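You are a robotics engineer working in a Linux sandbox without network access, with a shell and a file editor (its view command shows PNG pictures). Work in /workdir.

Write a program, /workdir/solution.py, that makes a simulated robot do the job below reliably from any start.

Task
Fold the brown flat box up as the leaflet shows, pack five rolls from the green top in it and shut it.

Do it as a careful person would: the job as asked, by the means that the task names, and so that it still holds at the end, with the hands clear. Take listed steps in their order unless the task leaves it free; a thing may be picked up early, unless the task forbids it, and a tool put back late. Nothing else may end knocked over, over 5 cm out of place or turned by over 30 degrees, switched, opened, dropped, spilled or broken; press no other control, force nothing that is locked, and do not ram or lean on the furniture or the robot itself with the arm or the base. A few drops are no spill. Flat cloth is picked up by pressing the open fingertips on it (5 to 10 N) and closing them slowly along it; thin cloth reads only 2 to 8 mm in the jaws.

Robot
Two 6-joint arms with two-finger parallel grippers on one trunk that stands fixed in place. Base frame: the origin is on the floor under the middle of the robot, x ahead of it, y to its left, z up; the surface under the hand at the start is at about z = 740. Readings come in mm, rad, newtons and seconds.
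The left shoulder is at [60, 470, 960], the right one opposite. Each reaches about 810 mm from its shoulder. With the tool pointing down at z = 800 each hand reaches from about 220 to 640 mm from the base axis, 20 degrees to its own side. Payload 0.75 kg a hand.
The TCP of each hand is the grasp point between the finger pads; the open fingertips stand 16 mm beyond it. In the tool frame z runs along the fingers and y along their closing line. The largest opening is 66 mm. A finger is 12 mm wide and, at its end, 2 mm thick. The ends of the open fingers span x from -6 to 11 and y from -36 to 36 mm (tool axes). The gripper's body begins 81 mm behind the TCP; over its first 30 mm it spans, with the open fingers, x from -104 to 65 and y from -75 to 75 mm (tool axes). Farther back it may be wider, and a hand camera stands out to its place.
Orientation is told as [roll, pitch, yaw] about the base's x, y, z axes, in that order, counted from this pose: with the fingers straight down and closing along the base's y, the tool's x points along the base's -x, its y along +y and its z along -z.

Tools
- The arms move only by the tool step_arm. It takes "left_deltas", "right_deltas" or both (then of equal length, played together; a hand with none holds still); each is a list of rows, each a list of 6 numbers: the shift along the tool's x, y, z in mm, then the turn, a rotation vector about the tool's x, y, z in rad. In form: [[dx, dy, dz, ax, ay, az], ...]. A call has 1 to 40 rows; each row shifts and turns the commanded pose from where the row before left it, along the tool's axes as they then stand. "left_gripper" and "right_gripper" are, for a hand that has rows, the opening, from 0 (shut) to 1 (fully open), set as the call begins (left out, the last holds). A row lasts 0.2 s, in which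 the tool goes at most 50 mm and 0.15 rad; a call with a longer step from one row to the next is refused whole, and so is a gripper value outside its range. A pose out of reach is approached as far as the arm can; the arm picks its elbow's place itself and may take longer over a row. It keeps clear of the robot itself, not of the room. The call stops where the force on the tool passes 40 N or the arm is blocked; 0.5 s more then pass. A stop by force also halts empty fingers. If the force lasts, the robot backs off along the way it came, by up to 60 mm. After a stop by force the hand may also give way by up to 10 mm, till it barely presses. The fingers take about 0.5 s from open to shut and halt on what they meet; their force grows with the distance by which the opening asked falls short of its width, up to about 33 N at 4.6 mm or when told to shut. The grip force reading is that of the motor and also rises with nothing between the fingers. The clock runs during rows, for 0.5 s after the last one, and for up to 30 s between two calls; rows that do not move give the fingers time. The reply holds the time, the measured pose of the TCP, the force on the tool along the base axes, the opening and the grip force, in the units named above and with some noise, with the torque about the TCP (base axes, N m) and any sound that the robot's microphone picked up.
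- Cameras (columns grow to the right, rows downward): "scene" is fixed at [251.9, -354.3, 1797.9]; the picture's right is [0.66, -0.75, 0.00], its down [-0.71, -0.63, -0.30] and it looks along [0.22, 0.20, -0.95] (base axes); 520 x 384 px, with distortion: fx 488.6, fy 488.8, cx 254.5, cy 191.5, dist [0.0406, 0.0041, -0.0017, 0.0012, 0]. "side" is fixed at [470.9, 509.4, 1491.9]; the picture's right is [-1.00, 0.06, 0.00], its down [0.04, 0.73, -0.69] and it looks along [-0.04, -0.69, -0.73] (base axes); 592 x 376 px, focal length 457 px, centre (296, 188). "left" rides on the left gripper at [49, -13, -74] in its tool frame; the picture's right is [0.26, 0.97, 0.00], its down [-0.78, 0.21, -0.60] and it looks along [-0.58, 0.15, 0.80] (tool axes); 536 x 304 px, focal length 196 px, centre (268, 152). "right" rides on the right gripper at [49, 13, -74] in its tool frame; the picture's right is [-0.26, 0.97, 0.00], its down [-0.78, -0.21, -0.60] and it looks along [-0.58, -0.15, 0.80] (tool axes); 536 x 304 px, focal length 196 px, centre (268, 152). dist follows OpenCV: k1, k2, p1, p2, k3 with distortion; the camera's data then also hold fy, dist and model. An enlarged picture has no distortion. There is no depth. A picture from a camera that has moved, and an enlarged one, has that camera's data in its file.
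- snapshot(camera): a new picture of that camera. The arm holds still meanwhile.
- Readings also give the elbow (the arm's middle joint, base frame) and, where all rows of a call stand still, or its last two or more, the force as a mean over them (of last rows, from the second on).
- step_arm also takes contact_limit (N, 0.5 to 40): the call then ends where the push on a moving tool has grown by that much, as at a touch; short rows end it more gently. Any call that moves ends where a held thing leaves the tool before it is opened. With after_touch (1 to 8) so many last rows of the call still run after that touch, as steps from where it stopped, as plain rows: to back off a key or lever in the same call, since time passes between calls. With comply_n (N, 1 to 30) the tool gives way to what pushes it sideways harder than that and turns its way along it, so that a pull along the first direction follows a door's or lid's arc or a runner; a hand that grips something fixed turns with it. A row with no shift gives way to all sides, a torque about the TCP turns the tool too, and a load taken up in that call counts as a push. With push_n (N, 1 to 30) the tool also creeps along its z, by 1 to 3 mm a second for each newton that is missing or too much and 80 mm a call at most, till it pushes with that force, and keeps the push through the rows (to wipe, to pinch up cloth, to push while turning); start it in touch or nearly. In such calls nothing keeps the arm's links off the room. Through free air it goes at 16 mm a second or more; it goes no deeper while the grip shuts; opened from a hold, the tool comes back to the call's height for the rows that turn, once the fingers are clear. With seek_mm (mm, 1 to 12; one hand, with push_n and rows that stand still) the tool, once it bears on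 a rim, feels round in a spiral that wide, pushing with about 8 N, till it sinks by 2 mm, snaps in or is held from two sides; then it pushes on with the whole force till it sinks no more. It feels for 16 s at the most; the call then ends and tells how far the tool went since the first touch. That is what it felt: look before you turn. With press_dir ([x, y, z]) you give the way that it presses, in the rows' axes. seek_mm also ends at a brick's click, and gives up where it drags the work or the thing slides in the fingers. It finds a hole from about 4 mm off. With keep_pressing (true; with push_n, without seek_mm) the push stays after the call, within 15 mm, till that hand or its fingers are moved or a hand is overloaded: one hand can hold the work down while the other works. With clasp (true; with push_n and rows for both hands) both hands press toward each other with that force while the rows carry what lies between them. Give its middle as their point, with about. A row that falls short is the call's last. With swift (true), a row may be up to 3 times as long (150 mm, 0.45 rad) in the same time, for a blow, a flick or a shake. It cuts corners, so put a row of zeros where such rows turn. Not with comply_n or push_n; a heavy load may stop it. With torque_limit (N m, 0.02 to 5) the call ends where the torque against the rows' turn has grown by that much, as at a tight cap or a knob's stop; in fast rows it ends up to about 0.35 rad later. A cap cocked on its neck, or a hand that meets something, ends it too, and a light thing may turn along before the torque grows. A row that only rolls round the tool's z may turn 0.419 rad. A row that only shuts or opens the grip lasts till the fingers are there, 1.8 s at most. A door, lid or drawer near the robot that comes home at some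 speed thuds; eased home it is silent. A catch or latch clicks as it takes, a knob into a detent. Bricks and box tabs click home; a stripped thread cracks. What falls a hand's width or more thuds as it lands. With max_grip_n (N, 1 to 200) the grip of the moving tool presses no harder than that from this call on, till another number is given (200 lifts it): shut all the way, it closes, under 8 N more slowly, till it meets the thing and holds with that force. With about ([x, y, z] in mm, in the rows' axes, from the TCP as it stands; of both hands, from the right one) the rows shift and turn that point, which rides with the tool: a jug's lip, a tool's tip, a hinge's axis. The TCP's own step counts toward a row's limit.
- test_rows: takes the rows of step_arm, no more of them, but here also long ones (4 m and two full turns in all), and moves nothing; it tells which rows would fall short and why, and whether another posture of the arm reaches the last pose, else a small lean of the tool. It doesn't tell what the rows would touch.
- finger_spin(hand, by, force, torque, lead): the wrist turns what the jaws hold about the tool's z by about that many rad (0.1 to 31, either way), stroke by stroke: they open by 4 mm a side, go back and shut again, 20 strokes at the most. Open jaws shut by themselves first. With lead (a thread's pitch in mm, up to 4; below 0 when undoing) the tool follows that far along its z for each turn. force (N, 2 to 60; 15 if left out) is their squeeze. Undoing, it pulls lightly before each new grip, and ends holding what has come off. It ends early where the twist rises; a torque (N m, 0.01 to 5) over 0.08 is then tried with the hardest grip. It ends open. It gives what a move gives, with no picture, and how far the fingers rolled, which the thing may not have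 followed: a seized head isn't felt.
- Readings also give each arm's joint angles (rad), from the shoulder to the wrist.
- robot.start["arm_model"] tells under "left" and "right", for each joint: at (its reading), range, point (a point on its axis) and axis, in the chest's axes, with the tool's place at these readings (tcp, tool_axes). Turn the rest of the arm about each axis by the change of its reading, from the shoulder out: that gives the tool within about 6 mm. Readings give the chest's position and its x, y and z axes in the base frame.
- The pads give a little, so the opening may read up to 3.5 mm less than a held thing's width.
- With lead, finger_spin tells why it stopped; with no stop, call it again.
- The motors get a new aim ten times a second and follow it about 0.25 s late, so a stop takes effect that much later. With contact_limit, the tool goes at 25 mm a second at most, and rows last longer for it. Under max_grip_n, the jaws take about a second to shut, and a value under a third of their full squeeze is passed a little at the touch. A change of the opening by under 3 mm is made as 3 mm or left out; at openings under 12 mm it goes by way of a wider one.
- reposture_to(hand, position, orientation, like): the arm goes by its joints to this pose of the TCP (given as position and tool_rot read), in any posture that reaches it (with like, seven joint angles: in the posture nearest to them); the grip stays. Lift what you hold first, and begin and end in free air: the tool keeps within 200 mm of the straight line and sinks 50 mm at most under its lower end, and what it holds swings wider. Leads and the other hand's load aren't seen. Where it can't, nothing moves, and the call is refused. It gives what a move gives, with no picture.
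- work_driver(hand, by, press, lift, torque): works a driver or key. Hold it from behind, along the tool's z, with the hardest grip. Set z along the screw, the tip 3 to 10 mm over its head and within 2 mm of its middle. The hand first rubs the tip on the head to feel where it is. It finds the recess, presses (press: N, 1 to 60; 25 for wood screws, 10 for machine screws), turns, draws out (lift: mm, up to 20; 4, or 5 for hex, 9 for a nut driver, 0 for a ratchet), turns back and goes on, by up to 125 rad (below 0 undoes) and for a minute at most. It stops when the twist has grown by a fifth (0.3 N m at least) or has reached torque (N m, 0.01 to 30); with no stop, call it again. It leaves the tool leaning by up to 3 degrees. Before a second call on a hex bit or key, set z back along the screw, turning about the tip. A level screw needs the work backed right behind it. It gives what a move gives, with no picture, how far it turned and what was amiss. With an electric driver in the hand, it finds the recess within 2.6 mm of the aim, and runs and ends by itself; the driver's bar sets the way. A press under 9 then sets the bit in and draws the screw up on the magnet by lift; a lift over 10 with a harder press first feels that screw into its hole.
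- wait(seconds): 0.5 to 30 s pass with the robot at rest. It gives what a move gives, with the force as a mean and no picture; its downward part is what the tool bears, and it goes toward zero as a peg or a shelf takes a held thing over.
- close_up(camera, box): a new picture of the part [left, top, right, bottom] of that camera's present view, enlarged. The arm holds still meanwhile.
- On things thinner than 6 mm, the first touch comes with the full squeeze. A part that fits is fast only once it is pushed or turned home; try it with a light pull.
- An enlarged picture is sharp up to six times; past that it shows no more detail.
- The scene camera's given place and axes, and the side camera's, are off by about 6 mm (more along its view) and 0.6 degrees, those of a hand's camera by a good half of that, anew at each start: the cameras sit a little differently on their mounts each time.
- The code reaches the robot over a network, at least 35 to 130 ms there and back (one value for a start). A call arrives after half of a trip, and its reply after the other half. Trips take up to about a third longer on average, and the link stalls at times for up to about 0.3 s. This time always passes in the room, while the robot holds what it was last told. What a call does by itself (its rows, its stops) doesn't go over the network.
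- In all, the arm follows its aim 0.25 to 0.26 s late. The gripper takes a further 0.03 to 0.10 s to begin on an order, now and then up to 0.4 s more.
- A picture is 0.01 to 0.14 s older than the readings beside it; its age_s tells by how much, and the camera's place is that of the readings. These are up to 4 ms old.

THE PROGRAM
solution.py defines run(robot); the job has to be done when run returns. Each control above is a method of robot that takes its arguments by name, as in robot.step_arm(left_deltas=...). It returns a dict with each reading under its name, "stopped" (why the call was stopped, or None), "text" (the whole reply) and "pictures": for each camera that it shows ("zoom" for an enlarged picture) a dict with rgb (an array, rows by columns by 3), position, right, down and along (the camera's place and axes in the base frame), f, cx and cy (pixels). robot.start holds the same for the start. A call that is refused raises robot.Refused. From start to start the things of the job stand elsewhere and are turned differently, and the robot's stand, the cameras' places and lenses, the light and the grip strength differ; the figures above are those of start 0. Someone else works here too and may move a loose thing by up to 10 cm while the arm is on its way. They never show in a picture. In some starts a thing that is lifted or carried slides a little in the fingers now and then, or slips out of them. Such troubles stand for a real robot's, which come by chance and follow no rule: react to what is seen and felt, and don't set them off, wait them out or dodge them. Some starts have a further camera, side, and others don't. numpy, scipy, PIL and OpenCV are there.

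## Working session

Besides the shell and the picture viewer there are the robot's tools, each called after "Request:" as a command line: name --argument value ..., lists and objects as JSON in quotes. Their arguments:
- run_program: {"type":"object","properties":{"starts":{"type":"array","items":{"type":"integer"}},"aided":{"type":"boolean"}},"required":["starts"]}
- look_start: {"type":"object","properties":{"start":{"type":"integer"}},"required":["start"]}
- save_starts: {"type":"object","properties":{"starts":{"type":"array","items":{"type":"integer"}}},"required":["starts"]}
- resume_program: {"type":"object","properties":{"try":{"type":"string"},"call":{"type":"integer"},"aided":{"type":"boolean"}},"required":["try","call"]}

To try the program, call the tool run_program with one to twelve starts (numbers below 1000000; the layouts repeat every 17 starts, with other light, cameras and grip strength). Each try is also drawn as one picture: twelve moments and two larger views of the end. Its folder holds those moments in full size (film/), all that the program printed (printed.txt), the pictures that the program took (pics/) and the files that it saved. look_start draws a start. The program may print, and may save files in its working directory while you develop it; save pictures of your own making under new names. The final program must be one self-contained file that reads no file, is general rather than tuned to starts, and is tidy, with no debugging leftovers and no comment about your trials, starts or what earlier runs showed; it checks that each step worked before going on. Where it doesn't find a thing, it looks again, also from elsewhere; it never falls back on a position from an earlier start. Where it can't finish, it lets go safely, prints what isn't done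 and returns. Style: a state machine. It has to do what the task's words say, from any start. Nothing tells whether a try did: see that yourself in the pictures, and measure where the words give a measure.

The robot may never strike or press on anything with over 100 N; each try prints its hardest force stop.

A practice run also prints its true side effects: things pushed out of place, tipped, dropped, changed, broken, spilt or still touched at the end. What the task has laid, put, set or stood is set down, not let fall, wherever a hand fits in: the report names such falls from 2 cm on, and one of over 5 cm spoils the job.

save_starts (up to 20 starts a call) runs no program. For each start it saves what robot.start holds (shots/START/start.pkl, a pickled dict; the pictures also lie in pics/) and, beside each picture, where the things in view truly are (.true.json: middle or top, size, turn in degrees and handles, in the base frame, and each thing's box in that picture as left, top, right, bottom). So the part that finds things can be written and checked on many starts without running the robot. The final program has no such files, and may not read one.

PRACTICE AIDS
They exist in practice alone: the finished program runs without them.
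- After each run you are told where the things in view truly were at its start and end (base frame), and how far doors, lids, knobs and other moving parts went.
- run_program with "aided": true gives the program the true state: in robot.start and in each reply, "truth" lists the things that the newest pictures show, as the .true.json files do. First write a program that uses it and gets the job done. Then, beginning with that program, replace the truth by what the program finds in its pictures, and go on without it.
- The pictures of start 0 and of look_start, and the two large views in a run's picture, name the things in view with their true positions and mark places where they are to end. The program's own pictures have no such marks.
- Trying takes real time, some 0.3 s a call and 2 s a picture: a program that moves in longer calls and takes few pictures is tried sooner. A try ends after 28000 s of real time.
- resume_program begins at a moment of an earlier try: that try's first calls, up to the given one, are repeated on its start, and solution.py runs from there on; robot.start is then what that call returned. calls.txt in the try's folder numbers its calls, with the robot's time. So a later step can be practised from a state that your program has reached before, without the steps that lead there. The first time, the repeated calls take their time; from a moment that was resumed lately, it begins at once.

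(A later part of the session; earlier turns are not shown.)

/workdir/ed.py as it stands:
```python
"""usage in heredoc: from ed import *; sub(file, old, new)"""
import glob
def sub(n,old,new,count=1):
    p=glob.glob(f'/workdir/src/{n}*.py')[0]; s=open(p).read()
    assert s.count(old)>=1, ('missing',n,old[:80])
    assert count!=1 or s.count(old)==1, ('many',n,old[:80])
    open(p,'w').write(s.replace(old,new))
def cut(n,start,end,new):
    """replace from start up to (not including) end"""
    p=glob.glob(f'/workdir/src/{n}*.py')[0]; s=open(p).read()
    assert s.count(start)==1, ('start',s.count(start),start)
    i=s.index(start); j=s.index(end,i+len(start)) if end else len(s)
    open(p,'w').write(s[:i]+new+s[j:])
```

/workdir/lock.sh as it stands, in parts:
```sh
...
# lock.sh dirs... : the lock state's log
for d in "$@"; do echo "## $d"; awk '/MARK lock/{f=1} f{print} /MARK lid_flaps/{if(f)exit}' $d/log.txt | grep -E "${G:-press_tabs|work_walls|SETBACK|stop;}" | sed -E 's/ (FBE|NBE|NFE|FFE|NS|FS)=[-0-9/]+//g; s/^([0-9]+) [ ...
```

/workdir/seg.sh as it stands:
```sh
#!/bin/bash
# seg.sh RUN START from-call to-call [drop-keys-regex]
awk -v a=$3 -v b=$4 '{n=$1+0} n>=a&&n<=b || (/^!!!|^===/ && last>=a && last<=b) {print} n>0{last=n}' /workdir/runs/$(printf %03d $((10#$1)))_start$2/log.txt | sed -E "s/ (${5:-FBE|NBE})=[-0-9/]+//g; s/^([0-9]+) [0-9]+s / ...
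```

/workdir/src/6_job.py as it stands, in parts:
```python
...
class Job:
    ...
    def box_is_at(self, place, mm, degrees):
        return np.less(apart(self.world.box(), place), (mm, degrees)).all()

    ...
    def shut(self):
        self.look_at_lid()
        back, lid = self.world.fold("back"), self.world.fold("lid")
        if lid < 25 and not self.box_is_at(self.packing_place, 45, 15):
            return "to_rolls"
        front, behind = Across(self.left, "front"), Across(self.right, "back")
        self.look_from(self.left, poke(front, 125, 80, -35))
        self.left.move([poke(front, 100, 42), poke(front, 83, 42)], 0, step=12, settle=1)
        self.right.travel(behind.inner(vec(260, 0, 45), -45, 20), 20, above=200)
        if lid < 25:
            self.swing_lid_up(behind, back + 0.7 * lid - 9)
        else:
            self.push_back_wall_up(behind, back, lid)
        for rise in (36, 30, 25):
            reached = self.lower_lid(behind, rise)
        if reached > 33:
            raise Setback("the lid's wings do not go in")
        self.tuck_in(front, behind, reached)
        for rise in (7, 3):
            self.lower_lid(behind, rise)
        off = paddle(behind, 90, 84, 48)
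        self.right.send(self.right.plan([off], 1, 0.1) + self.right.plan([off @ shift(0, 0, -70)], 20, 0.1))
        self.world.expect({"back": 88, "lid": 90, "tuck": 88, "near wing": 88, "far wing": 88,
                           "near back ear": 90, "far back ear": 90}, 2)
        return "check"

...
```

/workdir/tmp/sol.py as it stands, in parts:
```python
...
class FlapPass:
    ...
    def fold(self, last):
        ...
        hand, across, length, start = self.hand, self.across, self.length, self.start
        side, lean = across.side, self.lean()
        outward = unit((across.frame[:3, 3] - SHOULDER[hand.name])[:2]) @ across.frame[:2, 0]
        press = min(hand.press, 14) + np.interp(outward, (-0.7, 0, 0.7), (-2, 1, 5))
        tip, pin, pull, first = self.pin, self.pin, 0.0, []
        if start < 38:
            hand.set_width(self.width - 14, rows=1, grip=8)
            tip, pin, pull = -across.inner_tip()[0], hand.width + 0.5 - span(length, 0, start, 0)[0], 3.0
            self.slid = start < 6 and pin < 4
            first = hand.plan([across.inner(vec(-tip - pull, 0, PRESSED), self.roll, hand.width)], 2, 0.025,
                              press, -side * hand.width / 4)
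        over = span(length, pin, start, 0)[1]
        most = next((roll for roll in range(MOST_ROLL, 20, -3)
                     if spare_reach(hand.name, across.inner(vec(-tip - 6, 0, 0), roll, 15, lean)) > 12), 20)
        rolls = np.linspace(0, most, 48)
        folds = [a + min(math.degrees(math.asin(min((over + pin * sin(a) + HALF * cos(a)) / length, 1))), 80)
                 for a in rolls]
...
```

Request:
resume_program --try "136_start252" --call 61 --aided true

```text
start 252: the program ran to its end; ended at 238 s after 97 calls; force stops 0; side effects: none; picture: runs/137_start252/film.png
truly, at the start (base frame, mm): brown flat box middle [433.0, -153.0, 741.0], turned 178.0 degrees; roll middle [395.0, 122.0, 750.0], turned -10.0 degrees; brown flat box inside top [433.0, -155.0, 743.0], turned 178.0 degrees; roll middle [313.0, 135.0, 750.0], turned -79.0 degrees; roll middle [551.0, 141.0, 750.0], turned 119.0 degrees; roll middle [476.0, 226.0, 750.0], turned 94.0 degrees; roll middle [362.0, 245.0, 750.0], turned -70.0 degrees; brown flat box right side middle [300.0, -148.0, 741.0], turned to 0.0 degrees (shut 90.0, open 0.0); brown flat box right front ear middle [305.0, -41.0, 741.0], turned to -0.0 degrees (shut 90.0, open 0.0); brown flat box front wall middle [437.0, -45.0, 741.0], turned to -0.0 degrees (shut 90.0, open 0.0); brown flat box wall top middle [439.0, -15.0, 741.0], turned to -0.0 degrees (shut 90.0, open 0.0); brown flat box inner wall middle [440.0, 14.0, 741.0], turned to -0.0 degrees (shut 90.0, open 0.0); brown flat box right back ear middle [296.0, -255.0, 741.0], turned to 0.0 degrees (shut 90.0, open 0.0); brown flat box back wall middle [429.0, -262.0, 741.0], turned to -0.0 degrees (shut 90.0, open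 0.0); brown flat box left side middle [566.0, -159.0, 741.0], turned to 0.0 degrees (shut 90.0, open 0.0); brown flat box left front ear middle [570.0, -51.0, 741.0], turned to -0.0 degrees (shut 90.0, open 0.0)
truly, at the end (base frame, mm): brown flat box middle [458.0, -156.0, 742.0], turned 179.0 degrees; roll middle [285.0, 211.0, 750.0], turned 106.0 degrees; brown flat box inside top [458.0, -157.0, 743.0], turned 179.0 degrees; roll middle [414.0, 205.0, 750.0], turned -53.0 degrees; roll middle [539.0, 214.0, 750.0], turned 8.0 degrees; roll middle [476.0, 226.0, 750.0], turned 94.0 degrees; roll middle [362.0, 245.0, 750.0], turned -70.0 degrees; brown flat box right side middle [344.0, -153.0, 767.0], turned to 74.6 degrees (shut 90.0, open 0.0); brown flat box right back ear middle [342.0, -261.0, 767.0], turned to 0.2 degrees (shut 90.0, open 0.0); brown flat box back wall middle [456.0, -264.0, 742.0], turned to -0.0 degrees (shut 90.0, open 0.0); brown flat box right front ear middle [347.0, -46.0, 767.0], turned to 0.1 degrees (shut 90.0, open 0.0); brown flat box lid middle [454.0, -367.0, 741.0], turned to 0.0 degrees (shut 90.0, open 0.0); brown flat box front wall middle [460.0, -47.0, 742.0], turned to 0.1 degrees (shut 90.0, open 0.0); brown flat box right lid wing middle [331.0, -368.0, 742.0], turned to 0.1 degrees (shut 90.0, open 0.0); brown flat box left back ear middle [589.0, -266.0, 742.0], turned to 0.1 degrees (shut 90.0, open 0.0); brown flat box left side middle [591.0, -159.0, 742.0], turned to 0.3 degrees (shut 90.0, open 0.0)
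truly, parts that move: brown flat box right side turns from 90 (shut) to 0 (open) degrees: 0 at the start, 0 to 139 on the way, 74.6 at the end; brown flat box right front ear turns from 90 (shut) to 0 (open) degrees: -0 at the start, -8.8 to 0.1 on the way, 0.1 at the end; brown flat box front wall turns from 90 (shut) to 0 (open) degrees: -0 at the start, -0 to 0.2 on the way, 0.1 at the end; brown flat box wall top turns from 90 (shut) to 0 (open) degrees: -0 at the start, -0 to -0 on the way, -0 at the end; brown flat box inner wall turns from 90 (shut) to 0 (open) degrees: -0 at the start, -0 to -0 on the way, -0 at the end; brown flat box right back ear turns from 90 (shut) to 0 (open) degrees: 0 at the start, -8.8 to 0.2 on the way, 0.2 at the end; brown flat box back wall turns from 90 (shut) to 0 (open) degrees: -0 at the start, -0 to 0.1 on the way, -0 at the end; brown flat box left side turns from 90 (shut) to 0 (open) degrees: 0 at the start, 0 to 0.3 on the way, 0.3 at the end
```

```bash
cd /workdir && r=$(ls runs | tail -1); ./seg.sh ${r:0:3} 252 60 300 | grep -E "draw_in|land R4|fold R|!!!|===" | cut -c1-120 | head -60
```

```text
74 land R4 tip -133,0,1 miss -1,0,2 w66 g0 F5,4,28 |  box 433 -153 -2 
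76 fold R1 tip -134,0,1 miss -2,0,2 w63 g6 F-2,-3,25 |  box 431 -153 -2 
77 fold R11 tip -129,2,10 miss -1,2,1 w56 g0 F-11,-10,16 |  box 432 -152 -2 
78 fold R9 tip -124,2,16 miss -1,2,-0 w56 g0 F-15,-7,18 |  box 433 -151 -2 
79 fold R6 tip -116,2,20 miss -0,2,-2 w51 g0 F-16,-7,18 |  box 434 -151 -2 
80 fold R1 tip -117,1,21 miss 1,1,-1 w52 g0 F13,12,1 |  box 434 -153 -3 
81 fold R3 tip -123,2,18 miss 2,2,2 w62 g0 F9,9,2 |  box 436 -153 -4 
82 fold R3 tip -127,2,10 miss 2,2,2 w62 g0 F8,9,-1 |  box 436 -153 -4 
83 fold R5 tip -125,5,74 miss 4,5,-2 w62 g0 F0,0,-7 |  box 436 -154 -3 
95 draw_in R9 tip -131,2,4 miss -8,2,1 w66 g0 F-13,-11,14 |  box 436 -154 -3 
97 fold R1 tip -129,3,1 miss -6,3,2 w62 g7 F-7,-5,28 |  box 435 -154 -3 
98 fold R12 tip -127,2,10 miss -4,2,1 w60 g6 F-11,-6,18 | NS=20 box 435 -154 -3 
99 fold R9 tip -120,2,17 miss -2,2,1 w58 g10 F-16,-7,22 | NS=37 box 439 -151 -2 
100 fold R6 tip -112,1,22 miss -0,1,0 w56 g7 F-20,-7,27 | NS=54 box 441 -151 -1 
101 fold R1 tip -113,1,22 miss -0,1,-0 w52 g0 F4,3,3 | NS=24 box 444 -152 -1 [held thing]
103 fold R1 tip -112,1,22 miss 0,1,-0 w51 g0 F6,8,17 | NS=24 box 444 -152 -1 
104 fold R3 tip -120,1,18 miss -2,1,2 w60 g0 F6,10,8 | NS=24 box 444 -152 -1 
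105 fold R3 tip -124,1,10 miss -2,1,2 w63 g0 F4,7,8 | NS=24 box 444 -152 -1 
106 fold R5 tip -126,-3,68 miss -4,-3,-8 w64 g0 F-0,-0,-7 | NS=24 box 443 -154 -1 
118 land R4 tip -127,-2,2 miss -1,-2,1 w66 g0 F3,1,22 | NS=24 box 443 -153 -1 
119 fold R1 tip -125,-2,2 miss 1,-2,1 w59 g9 F5,1,23 | NS=24 box 442 -154 -1 
120 fold R11 tip -122,-2,10 miss -3,-2,1 w56 g8 F-14,-10,23 | NS=44 box 442 -154 -1 
121 fold R6 tip -116,-2,15 miss -3,-2,1 w53 g7 F-18,-7,26 | NS=62 box 444 -152 -1 
122 fold R6 tip -109,-2,21 miss -2,-2,1 w46 g11 F-18,-8,25 | NS=81 box 446 -152 0 
123 fold R1 tip -112,-1,20 miss -2,-1,1 w45 g5 F8,9,6 | NS=77 box 447 -152 0 
124 fold R3 tip -115,-1,18 miss -1,-1,3 w55 g2 F6,5,7 | NS=52 box 449 -152 0 
125 fold R3 tip -119,-0,13 miss -0,-0,2 w58 g0 F6,5,6 | NS=33 box 450 -152 -1 
126 fold R3 tip -122,0,7 miss 0,0,2 w61 g0 F6,7,4 | NS=32 box 450 -152 -1 
127 fold R5 tip -123,-1,67 miss -2,-1,-5 w61 g0 F0,-1,-7 | NS=32 box 449 -152 0 
139 land R4 tip -121,2,3 miss 1,2,1 w66 g0 F4,2,19 | NS=32 box 449 -152 0 
141 fold R1 tip -120,2,3 miss 2,2,2 w59 g5 F0,-1,24 | NS=36 box 447 -153 0 
142 fold R9 tip -115,1,8 miss -2,1,1 w51 g0 F-10,-6,19 | NS=62 box 447 -153 0 
143 fold R6 tip -110,1,12 miss -3,1,-1 w45 g0 F-17,-5,23 | NS=80 box 447 -153 0 
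144 fold R6 tip -103,0,15 miss -2,0,-1 w38 g0 F-19,-7,25 | NS=99 box 449 -153 0 
145 fold R4 tip -98,0,13 miss -2,0,-0 w29 g0 F-20,-9,22 | NS=113 box 450 -154 0 
146 fold R3 tip -89,1,7 miss 1,1,0 w13 g0 F-11,-3,19 | NS=134 box 453 -153 0 
147 fold R3 tip -88,1,7 miss -1,1,2 w11 g13 F-11,-3,22 | NFE=-7 NS=138 box 453 -153 0 
148 fold R1 tip -88,1,7 miss -1,1,2 w11 g13 F-16,-9,19 | NFE=-9 NS=139 box 453 -153 0 
149 fold R1 tip -89,1,9 miss 1,1,2 w16 g0 F4,5,2 | NS=128 box 455 -153 0 
150 fold R2 tip -91,1,14 miss 4,1,2 w33 g0 F17,12,2 | NS=108 box 459 -155 -1 
151 fold R1 tip -97,-0,19 miss 4,-0,3 w46 g0 F16,11,2 | NS=89 box 458 -156 -1 
152 fold R3 tip -102,-0,15 miss 5,-0,2 w52 g0 F10,8,2 | NS=75 box 459 -155 -1 
153 fold R5 tip -106,-0,76 miss 0,-0,-5 w52 g0 F-1,-1,-7 | NS=75 box 458 -156 -1 
=== MARK far_side.157 real 80
```

```bash
cd /workdir && python3 - <<'E'
from ed import *
sub(5,"self.slid = start < 6 and pin < 4","self.slid = start < 6 and tip < 1.5")
E
grep -nE -B7 "SETBACK" runs/136_start250/log.txt | grep -v "stop;" | sed -E 's/\[stopped.*//; s/^[0-9]+[-:]//; s/ (FBE|NBE|NFE|FFE|FS|NS|front|inner|rim)=[-0-9]+//g' | cut -c1-140; grep "stop;" runs/136_start250/log.txt | cut -c1-260
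```

```text
161 246s fold:1126 R4 tip -97,3,17 miss -4,3,3 w31 g0 F-20,-7,25 | box 436 -218 -9 
162 247s fold:1126 R3 tip -91,3,11 miss -4,3,4 w14 g0 F-19,-7,25 | box 436 -218 -9 
163 248s fold:1126 R3 tip -90,3,10 miss -5,3,5 w10 g9 F-20,-8,26 | box 437 -218 -9 
164 249s fold:1135 R1 tip -90,3,10 miss -0,3,5 w10 g7 F8,9,10 | box 437 -218 -9 
165 250s fold:1139 R1 tip -90,3,12 miss 2,3,5 w18 g0 F10,10,8 | box 438 -218 -9 
166 251s fold:1139 R2 tip -93,4,18 miss 5,4,5 w30 g1 F-7,-4,3 | box 442 -218 -9 
!!! SETBACK near_side stopped in row 2 (right hand): the force on the tool passed its limit at 40 N (the readings are from after the stop); 
--
599 952s land:1081 R1 tip -121,-226,28 miss -0,1,-1 w62 g0 F5,5,-2 | FW=1 NW=1 box 420 -108 -2 
600 953s land:1081 R1 tip -123,-227,27 miss -2,-0,-3 w62 g0 F9,6,-6 | FW=1 NW=1 box 420 -108 -2 
601 954s land:1082 R2 tip -121,-228,5 miss 0,-1,0 w62 g0 F1,1,6 | FW=1 NW=1 box 420 -108 -2 
602 955s land:1082 R1 tip -120,-227,4 miss 1,-0,-0 w62 g0 F4,2,5 | FW=1 NW=1 box 420 -108 -2 
603 956s land:1082 R1 tip -122,-226,3 miss -1,1,-1 w62 g0 F1,-0,4 | FW=1 NW=1 box 420 -108 -2 
604 957s land:1085 R4 tip -123,-226,2 miss -2,1,3 w62 g1 F-2,-1,5 | FW=1 NW=1 box 420 -108 -2 
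!!! SETBACK lid_flaps stopped in row 4 (right hand): the force on the tool passed its limit at 44 N (the readings are from after the stop); 
--
647 1024s fold:1126 R6 tip -101,-226,14 miss -4,1,2 w46 g9 F-18,-3,23 | FW=1 NW=69 box 422 -106 -2 
648 1026s fold:1126 R6 tip -93,-226,16 miss -2,1,1 w37 g6 F-16,-1,21 | FW=1 NW=69 box 432 -103 1 
649 1028s fold:1126 R4 tip -89,-226,19 miss -3,1,7 w35 g6 F-4,-2,4 | FW=1 NW=77 box 434 -103 1 
651 1030s fold:1135 R1 tip -89,-226,19 miss 1,1,4 w34 g14 F8,4,21 | FW=1 NW=77 box 434 -103 1 
652 1031s fold:1139 R3 tip -90,-226,20 miss 6,1,6 w41 g0 F-10,-3,2 | FW=1 NW=41 box 434 -103 1 
!!! SETBACK lid_flaps stopped in row 2 (right hand): the force on the tool passed its limit at 40 N (the readings are from after the stop); 
--
829 1286s fold:1126 R6 tip 1,-277,17 miss 1,2,3 w43 g8 F-7,-12,26 | FW=89 NW=86 tuck=87 box 427 -87 -8 
830 1288s fold:1126 R6 tip -0,-271,16 miss -0,2,1 w33 g0 F-6,-14,26 | FW=89 NW=86 tuck=102 box 428 -81 -8 
831 1290s fold:1126 R3 tip 0,-266,11 miss 0,2,1 w20 g0 F-7,-12,22 | FW=89 NW=86 tuck=122 box 428 -81 -9 
832 1290s fold:1135 R1 tip 0,-266,11 miss 0,1,1 w20 g0 F-6,-12,19 | FW=89 NW=86 tuck=122 box 428 -81 -8 
833 1291s fold:1139 R2 tip 1,-270,18 miss 1,3,4 w35 g13 F-6,-4,12 | back=-5 FW=89 lid=-7 NW=86 tuck=106 box 427 -80 -8 UP 753 5 
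!!! SETBACK lid_flaps stopped in row 2 (right hand): the force on the tool passed its limit at 42 N (the readings are from after the stop); 
   stop; stopped in row 1 (right hand): the held thing left the tool; the commanded pose is now the measured one forces before ([3.0, -0.1, -0.4], [-17.6, -4.6, 22.3]) after [4.3, -0.6, 3.0] [-1.0, -1.2, 4.1]
   stop; stopped in row 2 (right hand): the force on the tool passed its limit at 40 N (the readings are from after the stop); the commanded pose is now the measured one forces before ([0.6, 0.0, -0.1], [11.7, 7.8, 7.6]) after [-0.1, -0.1, 0.0] [-7.6, -3.0, 3.
   stop; stopped in row 1 (right hand): the held thing left the tool; the commanded pose is now the measured one forces before ([-0.3, -1.4, -0.5], [8.4, 0.3, 27.2]) after [0.0, 0.0, -0.5] [-0.9, -0.5, -0.7]
   stop; stopped in row 1 (right hand): the held thing left the tool; the commanded pose is now the measured one forces before ([0.3, -0.8, -0.7], [5.7, 11.9, 24.1]) after [1.0, 0.5, -1.1] [-3.0, 0.0, 0.8]
   stop; stopped in row 3 (left hand): the held thing left the tool; the commanded pose is now the measured one forces before ([-4.3, 12.0, 10.6], [0.2, 0.5, -6.2]) after [0.3, -0.4, 1.1] [7.8, 4.2, 0.7]
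   stop; stopped in row 2 (left hand): the held thing left the tool; the commanded pose is now the measured one forces before ([-4.0, 10.2, 8.1], [-2.9, -1.4, -0.2]) after [2.2, -9.3, 3.6] [-1.8, -1.8, 0.3]
   stop; stopped in row 4 (right hand): the force on the tool passed its limit at 44 N (the readings are from after the stop); the commanded pose is now the measured one forces before ([0.3, -0.1, -0.1], [0.6, -0.3, 3.9]) after [1.0, -0.5, -0.1] [-2.3, -0.5, 4
   stop; stopped in row 4 (right hand): the force on the tool passed its limit at 40 N (the readings are from after the stop); the commanded pose is now the measured one forces before ([0.0, 0.4, -0.6], [-15.9, -0.9, 20.7]) after [-0.4, 0.6, 0.0] [-3.8, -1.6, 
   stop; stopped in row 2 (right hand): the force on the tool passed its limit at 40 N (the readings are from after the stop); the commanded pose is now the measured one forces before ([0.4, 0.3, -0.3], [7.7, 4.0, 21.2]) after [0.5, -0.7, -0.3] [-9.6, -3.0, 1.
   stop; stopped in row 6 (right hand): the held thing left the tool; the commanded pose is now the measured one forces before ([0.2, 0.0, 0.0], [10.5, -2.1, 19.3]) after [0.7, 0.6, 0.0] [-2.2, 2.4, 3.7]
   stop; stopped in row 1 (right hand): the held thing left the tool; the commanded pose is now the measured one forces before ([0.1, 0.0, 0.1], [5.6, 0.1, 18.2]) after [0.2, 0.1, 0.7] [-0.1, 2.3, 0.6]
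   stop; stopped in row 1 (right hand): the held thing left the tool; the commanded pose is now the measured one forces before ([0.1, -0.6, 0.8], [-7.5, -14.3, 28.9]) after [0.2, 0.2, -0.9] [1.6, 2.2, 0.1]
   stop; stopped in row 2 (right hand): the force on the tool passed its limit at 42 N (the readings are from after the stop); the commanded pose is now the measured one forces before ([-1.2, -0.9, 0.6], [-7.6, -10.7, 19.1]) after [-0.2, -0.4, -0.4] [-6.1, -3.
   stop; stopped (right hand): the held thing left the tool; the commanded pose is now the measured one forces before ([-0.2, -0.4, -0.4], [-6.1, -3.5, 11.9]) after [-0.2, -0.3, 0.9] [5.1, 3.5, -1.5]
```

```bash
cd /workdir && grep -nE -B12 -A3 "SETBACK" runs/136_start253/log.txt | sed -E 's/\[stopped.*//; s/^[0-9]+[-:]//; s/ (FBE|NBE|NFE|FFE|FS|NS|front|inner|rim)=[-0-9]+//g' | cut -c1-150; grep -nE -B3 -A3 "SETBACK" runs/136_start247/log.txt | sed -E 's/\[stopped.*//; s/^[0-9]+[-:]//; s/ (FBE|NBE|NFE|FFE|FS|NS|front|inner|rim)=[-0-9]+//g' | cut -c1-150
```

```text
815 1302s park:1278 R17 tip -101,-627,243 miss -1,-3,-1 w66 g0 F-6,4,-4 | FW=94 lid=94 tuck=86 box 393 24 0 
816 1306s check:2012 L14 tip -31,149,109 miss -1,-1,-1 w66 g0 F11,-7,-2 | lid=94 NW=93 tuck=86 box 393 24 0 
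817 SEE left check:2012 ok clash 0.01 1.0s box 397 24 -0.1 err [ 3.7  0.4 -0.1]/80 lid=90/94/90 NW=88/93
818 1313s check:2019 L26 tip -2,56,96 miss -2,1,-4 w50 g0 F-9,12,-1 | FW=94 lid=94 NW=93 tuck=86 box 393 24 0 
819 1314s check:2020 L1 tip -2,55,88 miss -2,0,-2 w50 g0 F3,-4,4 | FW=94 lid=94 NW=93 tuck=86 box 393 24 0 
820 1314s check:2020 L1 tip -2,55,88 miss -2,-0,-2 w50 g0 F8,-9,-2 | FW=94 lid=94 NW=93 tuck=86 box 393 24 0 
821 1317s check:2021 L10 tip -1,56,50 miss -1,1,-4 w50 g0 F4,-4,9 | FW=94 lid=94 NW=93 tuck=86 box 393 24 0 
822 1318s check:2021 L1 tip 0,55,53 miss 0,0,-1 w50 g0 F-2,4,-6 | FW=94 lid=94 NW=93 tuck=86 box 393 24 0 
823 1319s check:2021 L1 tip 1,55,54 miss 1,-0,-0 w50 g0 F12,-14,-3 | FW=94 lid=94 NW=93 tuck=86 box 393 24 0 
824 1321s check:2022 L5 tip 1,55,111 miss 1,-0,1 w50 g0 F-2,3,-7 | FW=94 lid=94 NW=93 tuck=86 box 393 24 0 
825 1326s check:2012 L26 tip -30,150,109 miss -0,-0,-1 w66 g0 F10,-10,-2 | lid=94 NW=93 tuck=86 box 393 24 0 
826 SEE left check:2012 ok clash 0.23 1.0s box 397 24 -0.2 err [ 3.7  0.3 -0.2]/80 lid=72/94 tuck=89/86/90 NW=88/93
!!! SETBACK check the lid does not stay shut check:2023
827 1329s let_go:2035 L2 tip -31,150,109 miss -0,0,0 w66 g0 F8,-8,-2 | lid=94 NW=93 tuck=86 box 393 24 0 
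828 1330s let_go:2036 L6 tip -36,161,184 miss -1,-1,2 w66 g0 F-1,1,-8 | lid=94 NW=93 tuck=86 box 393 24 0 
829 1334s park:1278 L14 tip -101,402,245 miss -0,-3,1 w66 g0 F10,-2,2 | tuck=86 box 393 24 0 
743 1146s measure_flap:1465 R8 tip -56,-232,113 miss 4,1,2 w66 g0 F-9,-5,2 | FW=95 NW=91 tuck=40 box 447 -47 -5 
744 SEE right measure_flap:1465 FAIL clash 0.55 0.4s box 444 -80 -4.6 err [ -2.8 -33.1   0.4] tuck=90/40/87
744 SEE right measure_flap:1465 FAIL clash 0.55 0.6s box 444 -80 -4.6 err [ -2.8 -33.1   0.4] tuck=90/40/87
!!! SETBACK lid_flaps the box does not look as expected observe:1315 <- look_from:1323 <- measure_flap:1465 <- fold_flap:1473 <- lid_flaps:1891
745 1148s let_go:2035 R2 tip -56,-231,114 miss 0,0,0 w66 g0 F-7,-5,2 | FW=95 NW=91 tuck=40 box 447 -47 -5 
746 1150s let_go:2036 R6 tip -55,-231,189 miss 1,1,1 w66 g0 F1,-1,-7 | FW=95 NW=91 tuck=40 box 447 -47 -5 
747 1153s park:1278 R14 tip -104,-531,247 miss 1,-1,3 w66 g0 F-7,5,-4 | NW=91 tuck=40 box 447 -47 -5 
--
813 1263s rolls_in_box:1355 L14 tip -41,85,124 miss -1,0,-1 w66 g0 F10,-11,-2 | box 392 65 1 
814 SEE left rolls_in_box:1355 ok clash 0.01 0.1s box 397 64 1.0 err [ 4.7 -1.  -0. ]/81/89
815 1265s carry:1729 L8 tip -118,156,70 miss 1,0,4 w66 g0 F2,-1,5 | back=27 box 392 65 1 
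!!! SETBACK pack a roll is not where it was carry:1734 <- pack:1974
817 1266s let_go:2035 L2 tip -118,156,69 miss -0,0,-1 w66 g0 F2,-1,5 | back=27 box 392 65 1 
818 1268s let_go:2036 L5 tip -124,161,141 miss -2,0,-3 w66 g0 F-0,2,-9 | back=27 box 392 65 1 
819 1270s park:1278 L10 tip -93,367,249 miss -1,-0,5 w66 g0 F0,-2,-8 | box 392 65 1 
```

```bash
cd /workdir && python3 lk.py 136/253:817,826; ./seg.sh 136 253 829 900 "FBE|NBE|NFE|FFE|FS|NS|front|inner|rim" 140 | grep -E "SEE|===|!!!|tuck_in|lower_lid|push_back" | head -40
```

```text
830 SEE scene locate ok clash 0.02 0.2s box 396 21 -0.2 err [ 2.7 -3.2 -0.2] tuck=89/86
831 SEE scene recover ok clash 0.03 1.1s box 396 21 -0.2 err [ 2.6 -2.9 -0.2] tuck=89/86
831 SEE scene recover ok clash 0.02 0.4s box 396 21 -0.1 err [ 2.6 -2.8 -0.1] tuck=47/86
=== MARK shut.831 real 816
833 SEE right look_at_lid ok clash 0.01 1.0s box 396 24 -0.0 err [ 3.2  0.1 -0. ] back=89/88 lid=97/94 tuck=47/86 NW=86/93
835 SEE left shut ok clash 0.01 0.1s box 396 25 -0.2 err [ 3.3  0.8 -0.2] lid=98/94 tuck=70/86 FW=88/94 NW=85/93
839 push_back_wall_up R10 tip 3,-118,33 miss 3,-2,1 w20 g0 F-8,-4,4 | back=88 tuck=86 box 393 24 0 
840 push_back_wall_up R1 tip -1,-115,34 miss -1,0,2 w20 g0 F8,6,-7 | back=88 tuck=86 box 393 24 0 
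841 push_back_wall_up R6 tip 1,-93,37 miss 1,-1,-1 w19 g0 F-8,-10,6 | back=89 tuck=88 box 393 24 0 
842 push_back_wall_up R1 tip 2,-93,38 miss 2,-0,-1 w19 g0 F-2,-4,-6 | back=90 tuck=89 box 393 24 0 
843 push_back_wall_up R4 tip 4,-90,54 miss 4,2,4 w20 g0 F9,7,-8 | back=88 tuck=88 box 394 24 0 
844 push_back_wall_up R3 tip 2,-80,49 miss 2,0,2 w20 g1 F-7,-9,9 | back=90 lid=88 tuck=92 box 394 24 0 
845 push_back_wall_up R3 tip 2,-71,43 miss 2,1,3 w36 g2 F-7,-10,10 | back=90 lid=92 tuck=88 box 394 24 0 
846 push_back_wall_up R3 tip 5,-64,36 miss 5,-0,5 w51 g5 F-8,-13,14 | back=90 lid=92 tuck=88 box 396 26 0 
847 push_back_wall_up R3 tip 5,-57,30 miss 5,-2,7 w66 g0 F-11,-17,17 | back=89 lid=94 tuck=86 box 398 27 0 
848 lower_lid R13 tip 1,-69,62 miss 1,-2,3 w66 g0 F8,8,-8 | back=88 lid=94 tuck=86 box 397 25 0 
849 lower_lid R1 tip 0,-71,61 miss 0,-3,1 w66 g0 F5,6,-5 | back=88 lid=94 tuck=86 box 397 25 0 
850 lower_lid R1 tip -1,-73,59 miss -1,-6,-1 w66 g0 F5,4,-3 | back=88 lid=94 tuck=86 box 397 25 0 
851 lower_lid R1 tip -2,-75,57 miss -2,-8,-3 w66 g0 F4,3,-1 | back=88 lid=94 tuck=86 box 397 25 0 
852 lower_lid R2 tip -5,-72,42 miss -5,-7,-14 w66 g0 F-8,-6,4 | back=88 lid=94 tuck=86 box 397 25 0 
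853 lower_lid R2 tip -5,-69,38 miss -5,-7,-14 w66 g0 F-7,-7,5 | back=88 lid=94 tuck=86 box 397 25 0 
854 tuck_in L10 tip 1,99,64 miss 1,1,1 w0 g20 F-8,5,4 | back=88 lid=94 tuck=86 box 397 25 0 
855 tuck_in L1 tip 0,98,63 miss 0,1,0 w0 g20 F-9,6,6 | back=88 lid=94 tuck=86 box 397 25 0 
856 tuck_in L5 tip 3,75,54 miss 3,2,2 w0 g20 F-9,8,7 | back=88 lid=94 tuck=86 box 398 17 0 
857 tuck_in L1 tip 3,73,53 miss 3,0,2 w0 g21 F-9,9,10 | back=88 lid=94 tuck=86 box 398 16 0 
858 tuck_in L2 tip 8,70,54 miss 8,7,2 w0 g21 F-10,15,10 | back=88 lid=94 tuck=86 box 401 14 -1 
859 tuck_in L1 tip 8,69,54 miss 8,6,2 w0 g20 F-5,19,12 | back=90 lid=92 tuck=88 box 401 13 0 
860 lower_lid R2 tip -1,-72,34 miss -1,-12,-15 w66 g0 F-8,-11,7 | back=90 lid=92 tuck=89 box 401 12 0 
861 tuck_in L1 tip 5,68,54 miss 5,5,-0 w0 g20 F11,-0,-7 | back=90 lid=92 tuck=89 box 400 12 1 
862 lower_lid R2 tip -1,-71,33 miss -1,-12,-13 w66 g0 F-11,-16,11 | back=90 lid=92 tuck=89 box 399 12 1 
863 tuck_in L1 tip 3,71,56 miss 3,4,-1 w0 g20 F7,-7,-7 | back=89 lid=92 tuck=88 box 398 17 1 
864 lower_lid R2 tip -2,-65,32 miss -2,-7,-11 w66 g0 F-6,-9,8 | back=89 lid=93 tuck=87 box 398 19 1 
865 tuck_in L2 tip 2,73,61 miss 2,3,-1 w0 g20 F9,-6,-7 | back=89 lid=93 tuck=87 box 398 20 1 
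866 tuck_in L6 tip 2,133,97 miss 2,1,-1 w0 g20 F9,-5,-6 | back=89 lid=93 NW=93 tuck=87 box 398 20 1 
867 lower_lid R2 tip -2,-62,31 miss -2,-5,-7 w66 g0 F-7,-9,11 | back=89 lid=94 NW=93 tuck=86 box 399 22 1 
868 lower_lid R2 tip -1,-61,31 miss -1,-4,-4 w66 g0 F-6,-8,13 | back=89 lid=94 NW=93 tuck=86 box 399 23 1 
=== MARK check.869 real 874
872 SEE left check ok clash 0.01 0.9s box 403 26 1.0 err [ 3.1 -0.4  0. ] lid=98/94 NW=88/93
881 SEE left check ok clash 0.01 0.9s box 403 26 1.1 err [ 3.4 -0.2  0.1] lid=98/94 NW=88/93
```

View /workdir/tmp/m.png

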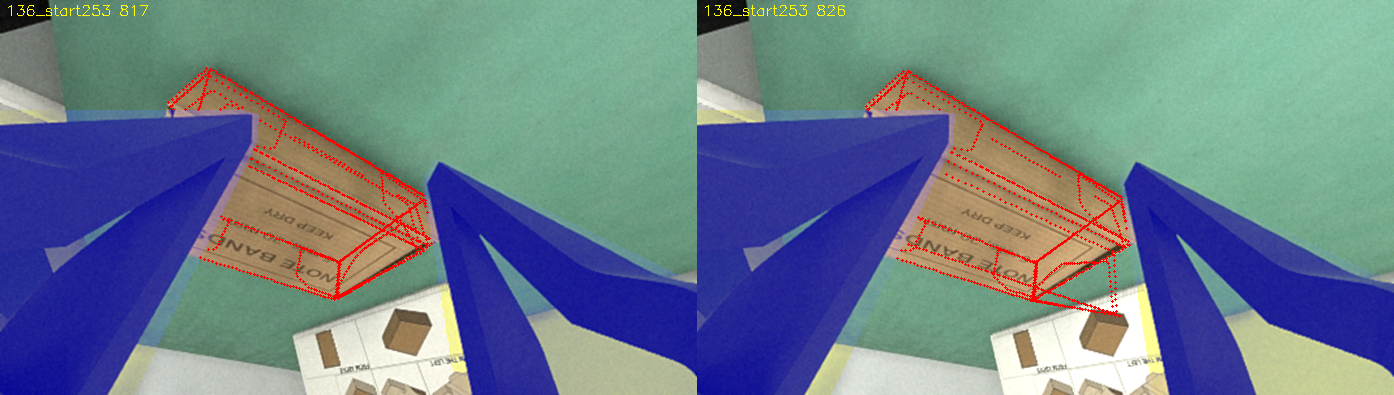

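```bash
cd /workdir && python3 - <<'E'
from ed import *
sub(6,'''        if lid < 25 and not self.box_is_at(self.packing_place, 45, 15):
            return "to_rolls"
''','''        if back + lid > 174:
            return "check"
        if lid < 25 and not self.box_is_at(self.packing_place, 45, 15):
            return "to_rolls"
''')
E
cp -r src src_137; ./build.py dev truth=0 setbacks=6; sed -n 296,348p src/6_job.py; awk 'length>120{print FILENAME": "FNR": "length}' src/[1-6]*.py
```

```text
        depth = min((lip_point(front, lip, 57.5)[2] - 2) / sin(50), 32)
        path = [lip_point(front + b, l, 57.5) - depth * xz(max(front + b + l, 50)) for b, l in ((0, lip), (0, 35), (5, 50))]
        hand.travel(outer(path[0] + vec(45, 0, 25)), OPEN)
        hand.move([outer(path[0] + vec(20, 0, 1)), outer(path[0] + vec(4, 0, 0))], step=10, settle=1)
        rise = ((10, 45, 20), (20, 42, 14), (35, 38, 14), (50, 36, 14), (65, 36, 14), (80, 36, 14), (94, 36, 14))
        path += [lip_point(*stage) for stage in rise if stage[0] > front + 5]
        hand.push([outer(point) for point in path], step=5)
        back = lip_point(70, 30, 14), lip_point(50, 25, 14), lip_point(45, 22, 14, 25), lip_point(45, 22, 70, 45)
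        hand.push([outer(point) for point in back], step=10)
        self.world.expect(front_folds(40, 24), 10)
        self.world.expect({name: self.world.fold(name) - 5 for name in ("near side", "far side")}, 6)

    def hold_side(self, name, press=0):
        """Takes a side wall in the right hand's jaws and holds it a little past upright."""
        hand, box = self.right, self.world.box()
        hand.travel(side_pose(box, name, 30, 90, 9, 45), 48, above=90)
        hand.move([side_pose(box, name, 30, 90, 9)], step=15, settle=1)
        hand.push([side_pose(box, name, 30, 90, 4)] + [side_pose(box, name, 30, 94)] * 2, 0)
        if press:
            hand.push([side_pose(box, name, 29.5, 94)], step=0.2, press=press)

    def let_side_go(self, name):
        hand, box = self.right, self.world.box()
        hand.push([side_pose(box, name, 30, 92)])
        hand.set_width(30, rows=1)
        hand.move([side_pose(box, name, 30, 90, 0, 50)])

    def roll_lip_over(self):
        """Pushes the front wall up against the ears, turns its lip inward and sets the sides upright."""
        hand = self.left
        across, lip = Across(hand, "front", -35, -10), self.world.fold("rim") + self.world.fold("inner")

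        def pose(point, roll, width):
            return across.inner(point + 3 * xz(roll), roll, width)

        def fold_to(stages, width):
            hand.push([pose(lip_point(b, l, 33), roll, width) for b, l, roll in stages], width,
                      step=4, settle=1, tolerance=2)

        hand.travel(pose(vec(140, 0, 45), -42, 4), 4, above=150)
        self.unpin()
        self.hold_side("near side", press=7)
        if lip < 60:
            hand.move([pose(vec(122, 0, 22), -42, 4)], step=15, settle=1)
            hand.push([pose(vec(90, 0, 24), -42, 4), pose(lip_point(30, lip, 33), -42, 4)], step=6)
            fold_to(((45, lip, -44), (65, max(lip, 25), -42), (85, max(lip, 30), -36)), 4)
            fold_to(((92, max(lip, 40), -32), (92, 60, -30)), 50)
            fold_to(((92, 82, -28),), 50)
        else:
            hand.move([across.outer(vec(140, 0, 40), -42), across.outer(vec(70, 0, 24), -42)], OPEN, step=15, settle=1)
            hand.push([across.outer(vec(1, 0, 28), -42)], step=4, settle=1)
            hand.push([across.outer(vec(1, 0, 36), -28, 46)], 46, step=4)
        self.let_side_go("near side")
src/2_vision.py: 47: 121
src/2_vision.py: 342: 121
src/3_world.py: 99: 121
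src/4_rig.py: 142: 122
src/6_job.py: 297: 124
src/6_job.py: 724: 123
```

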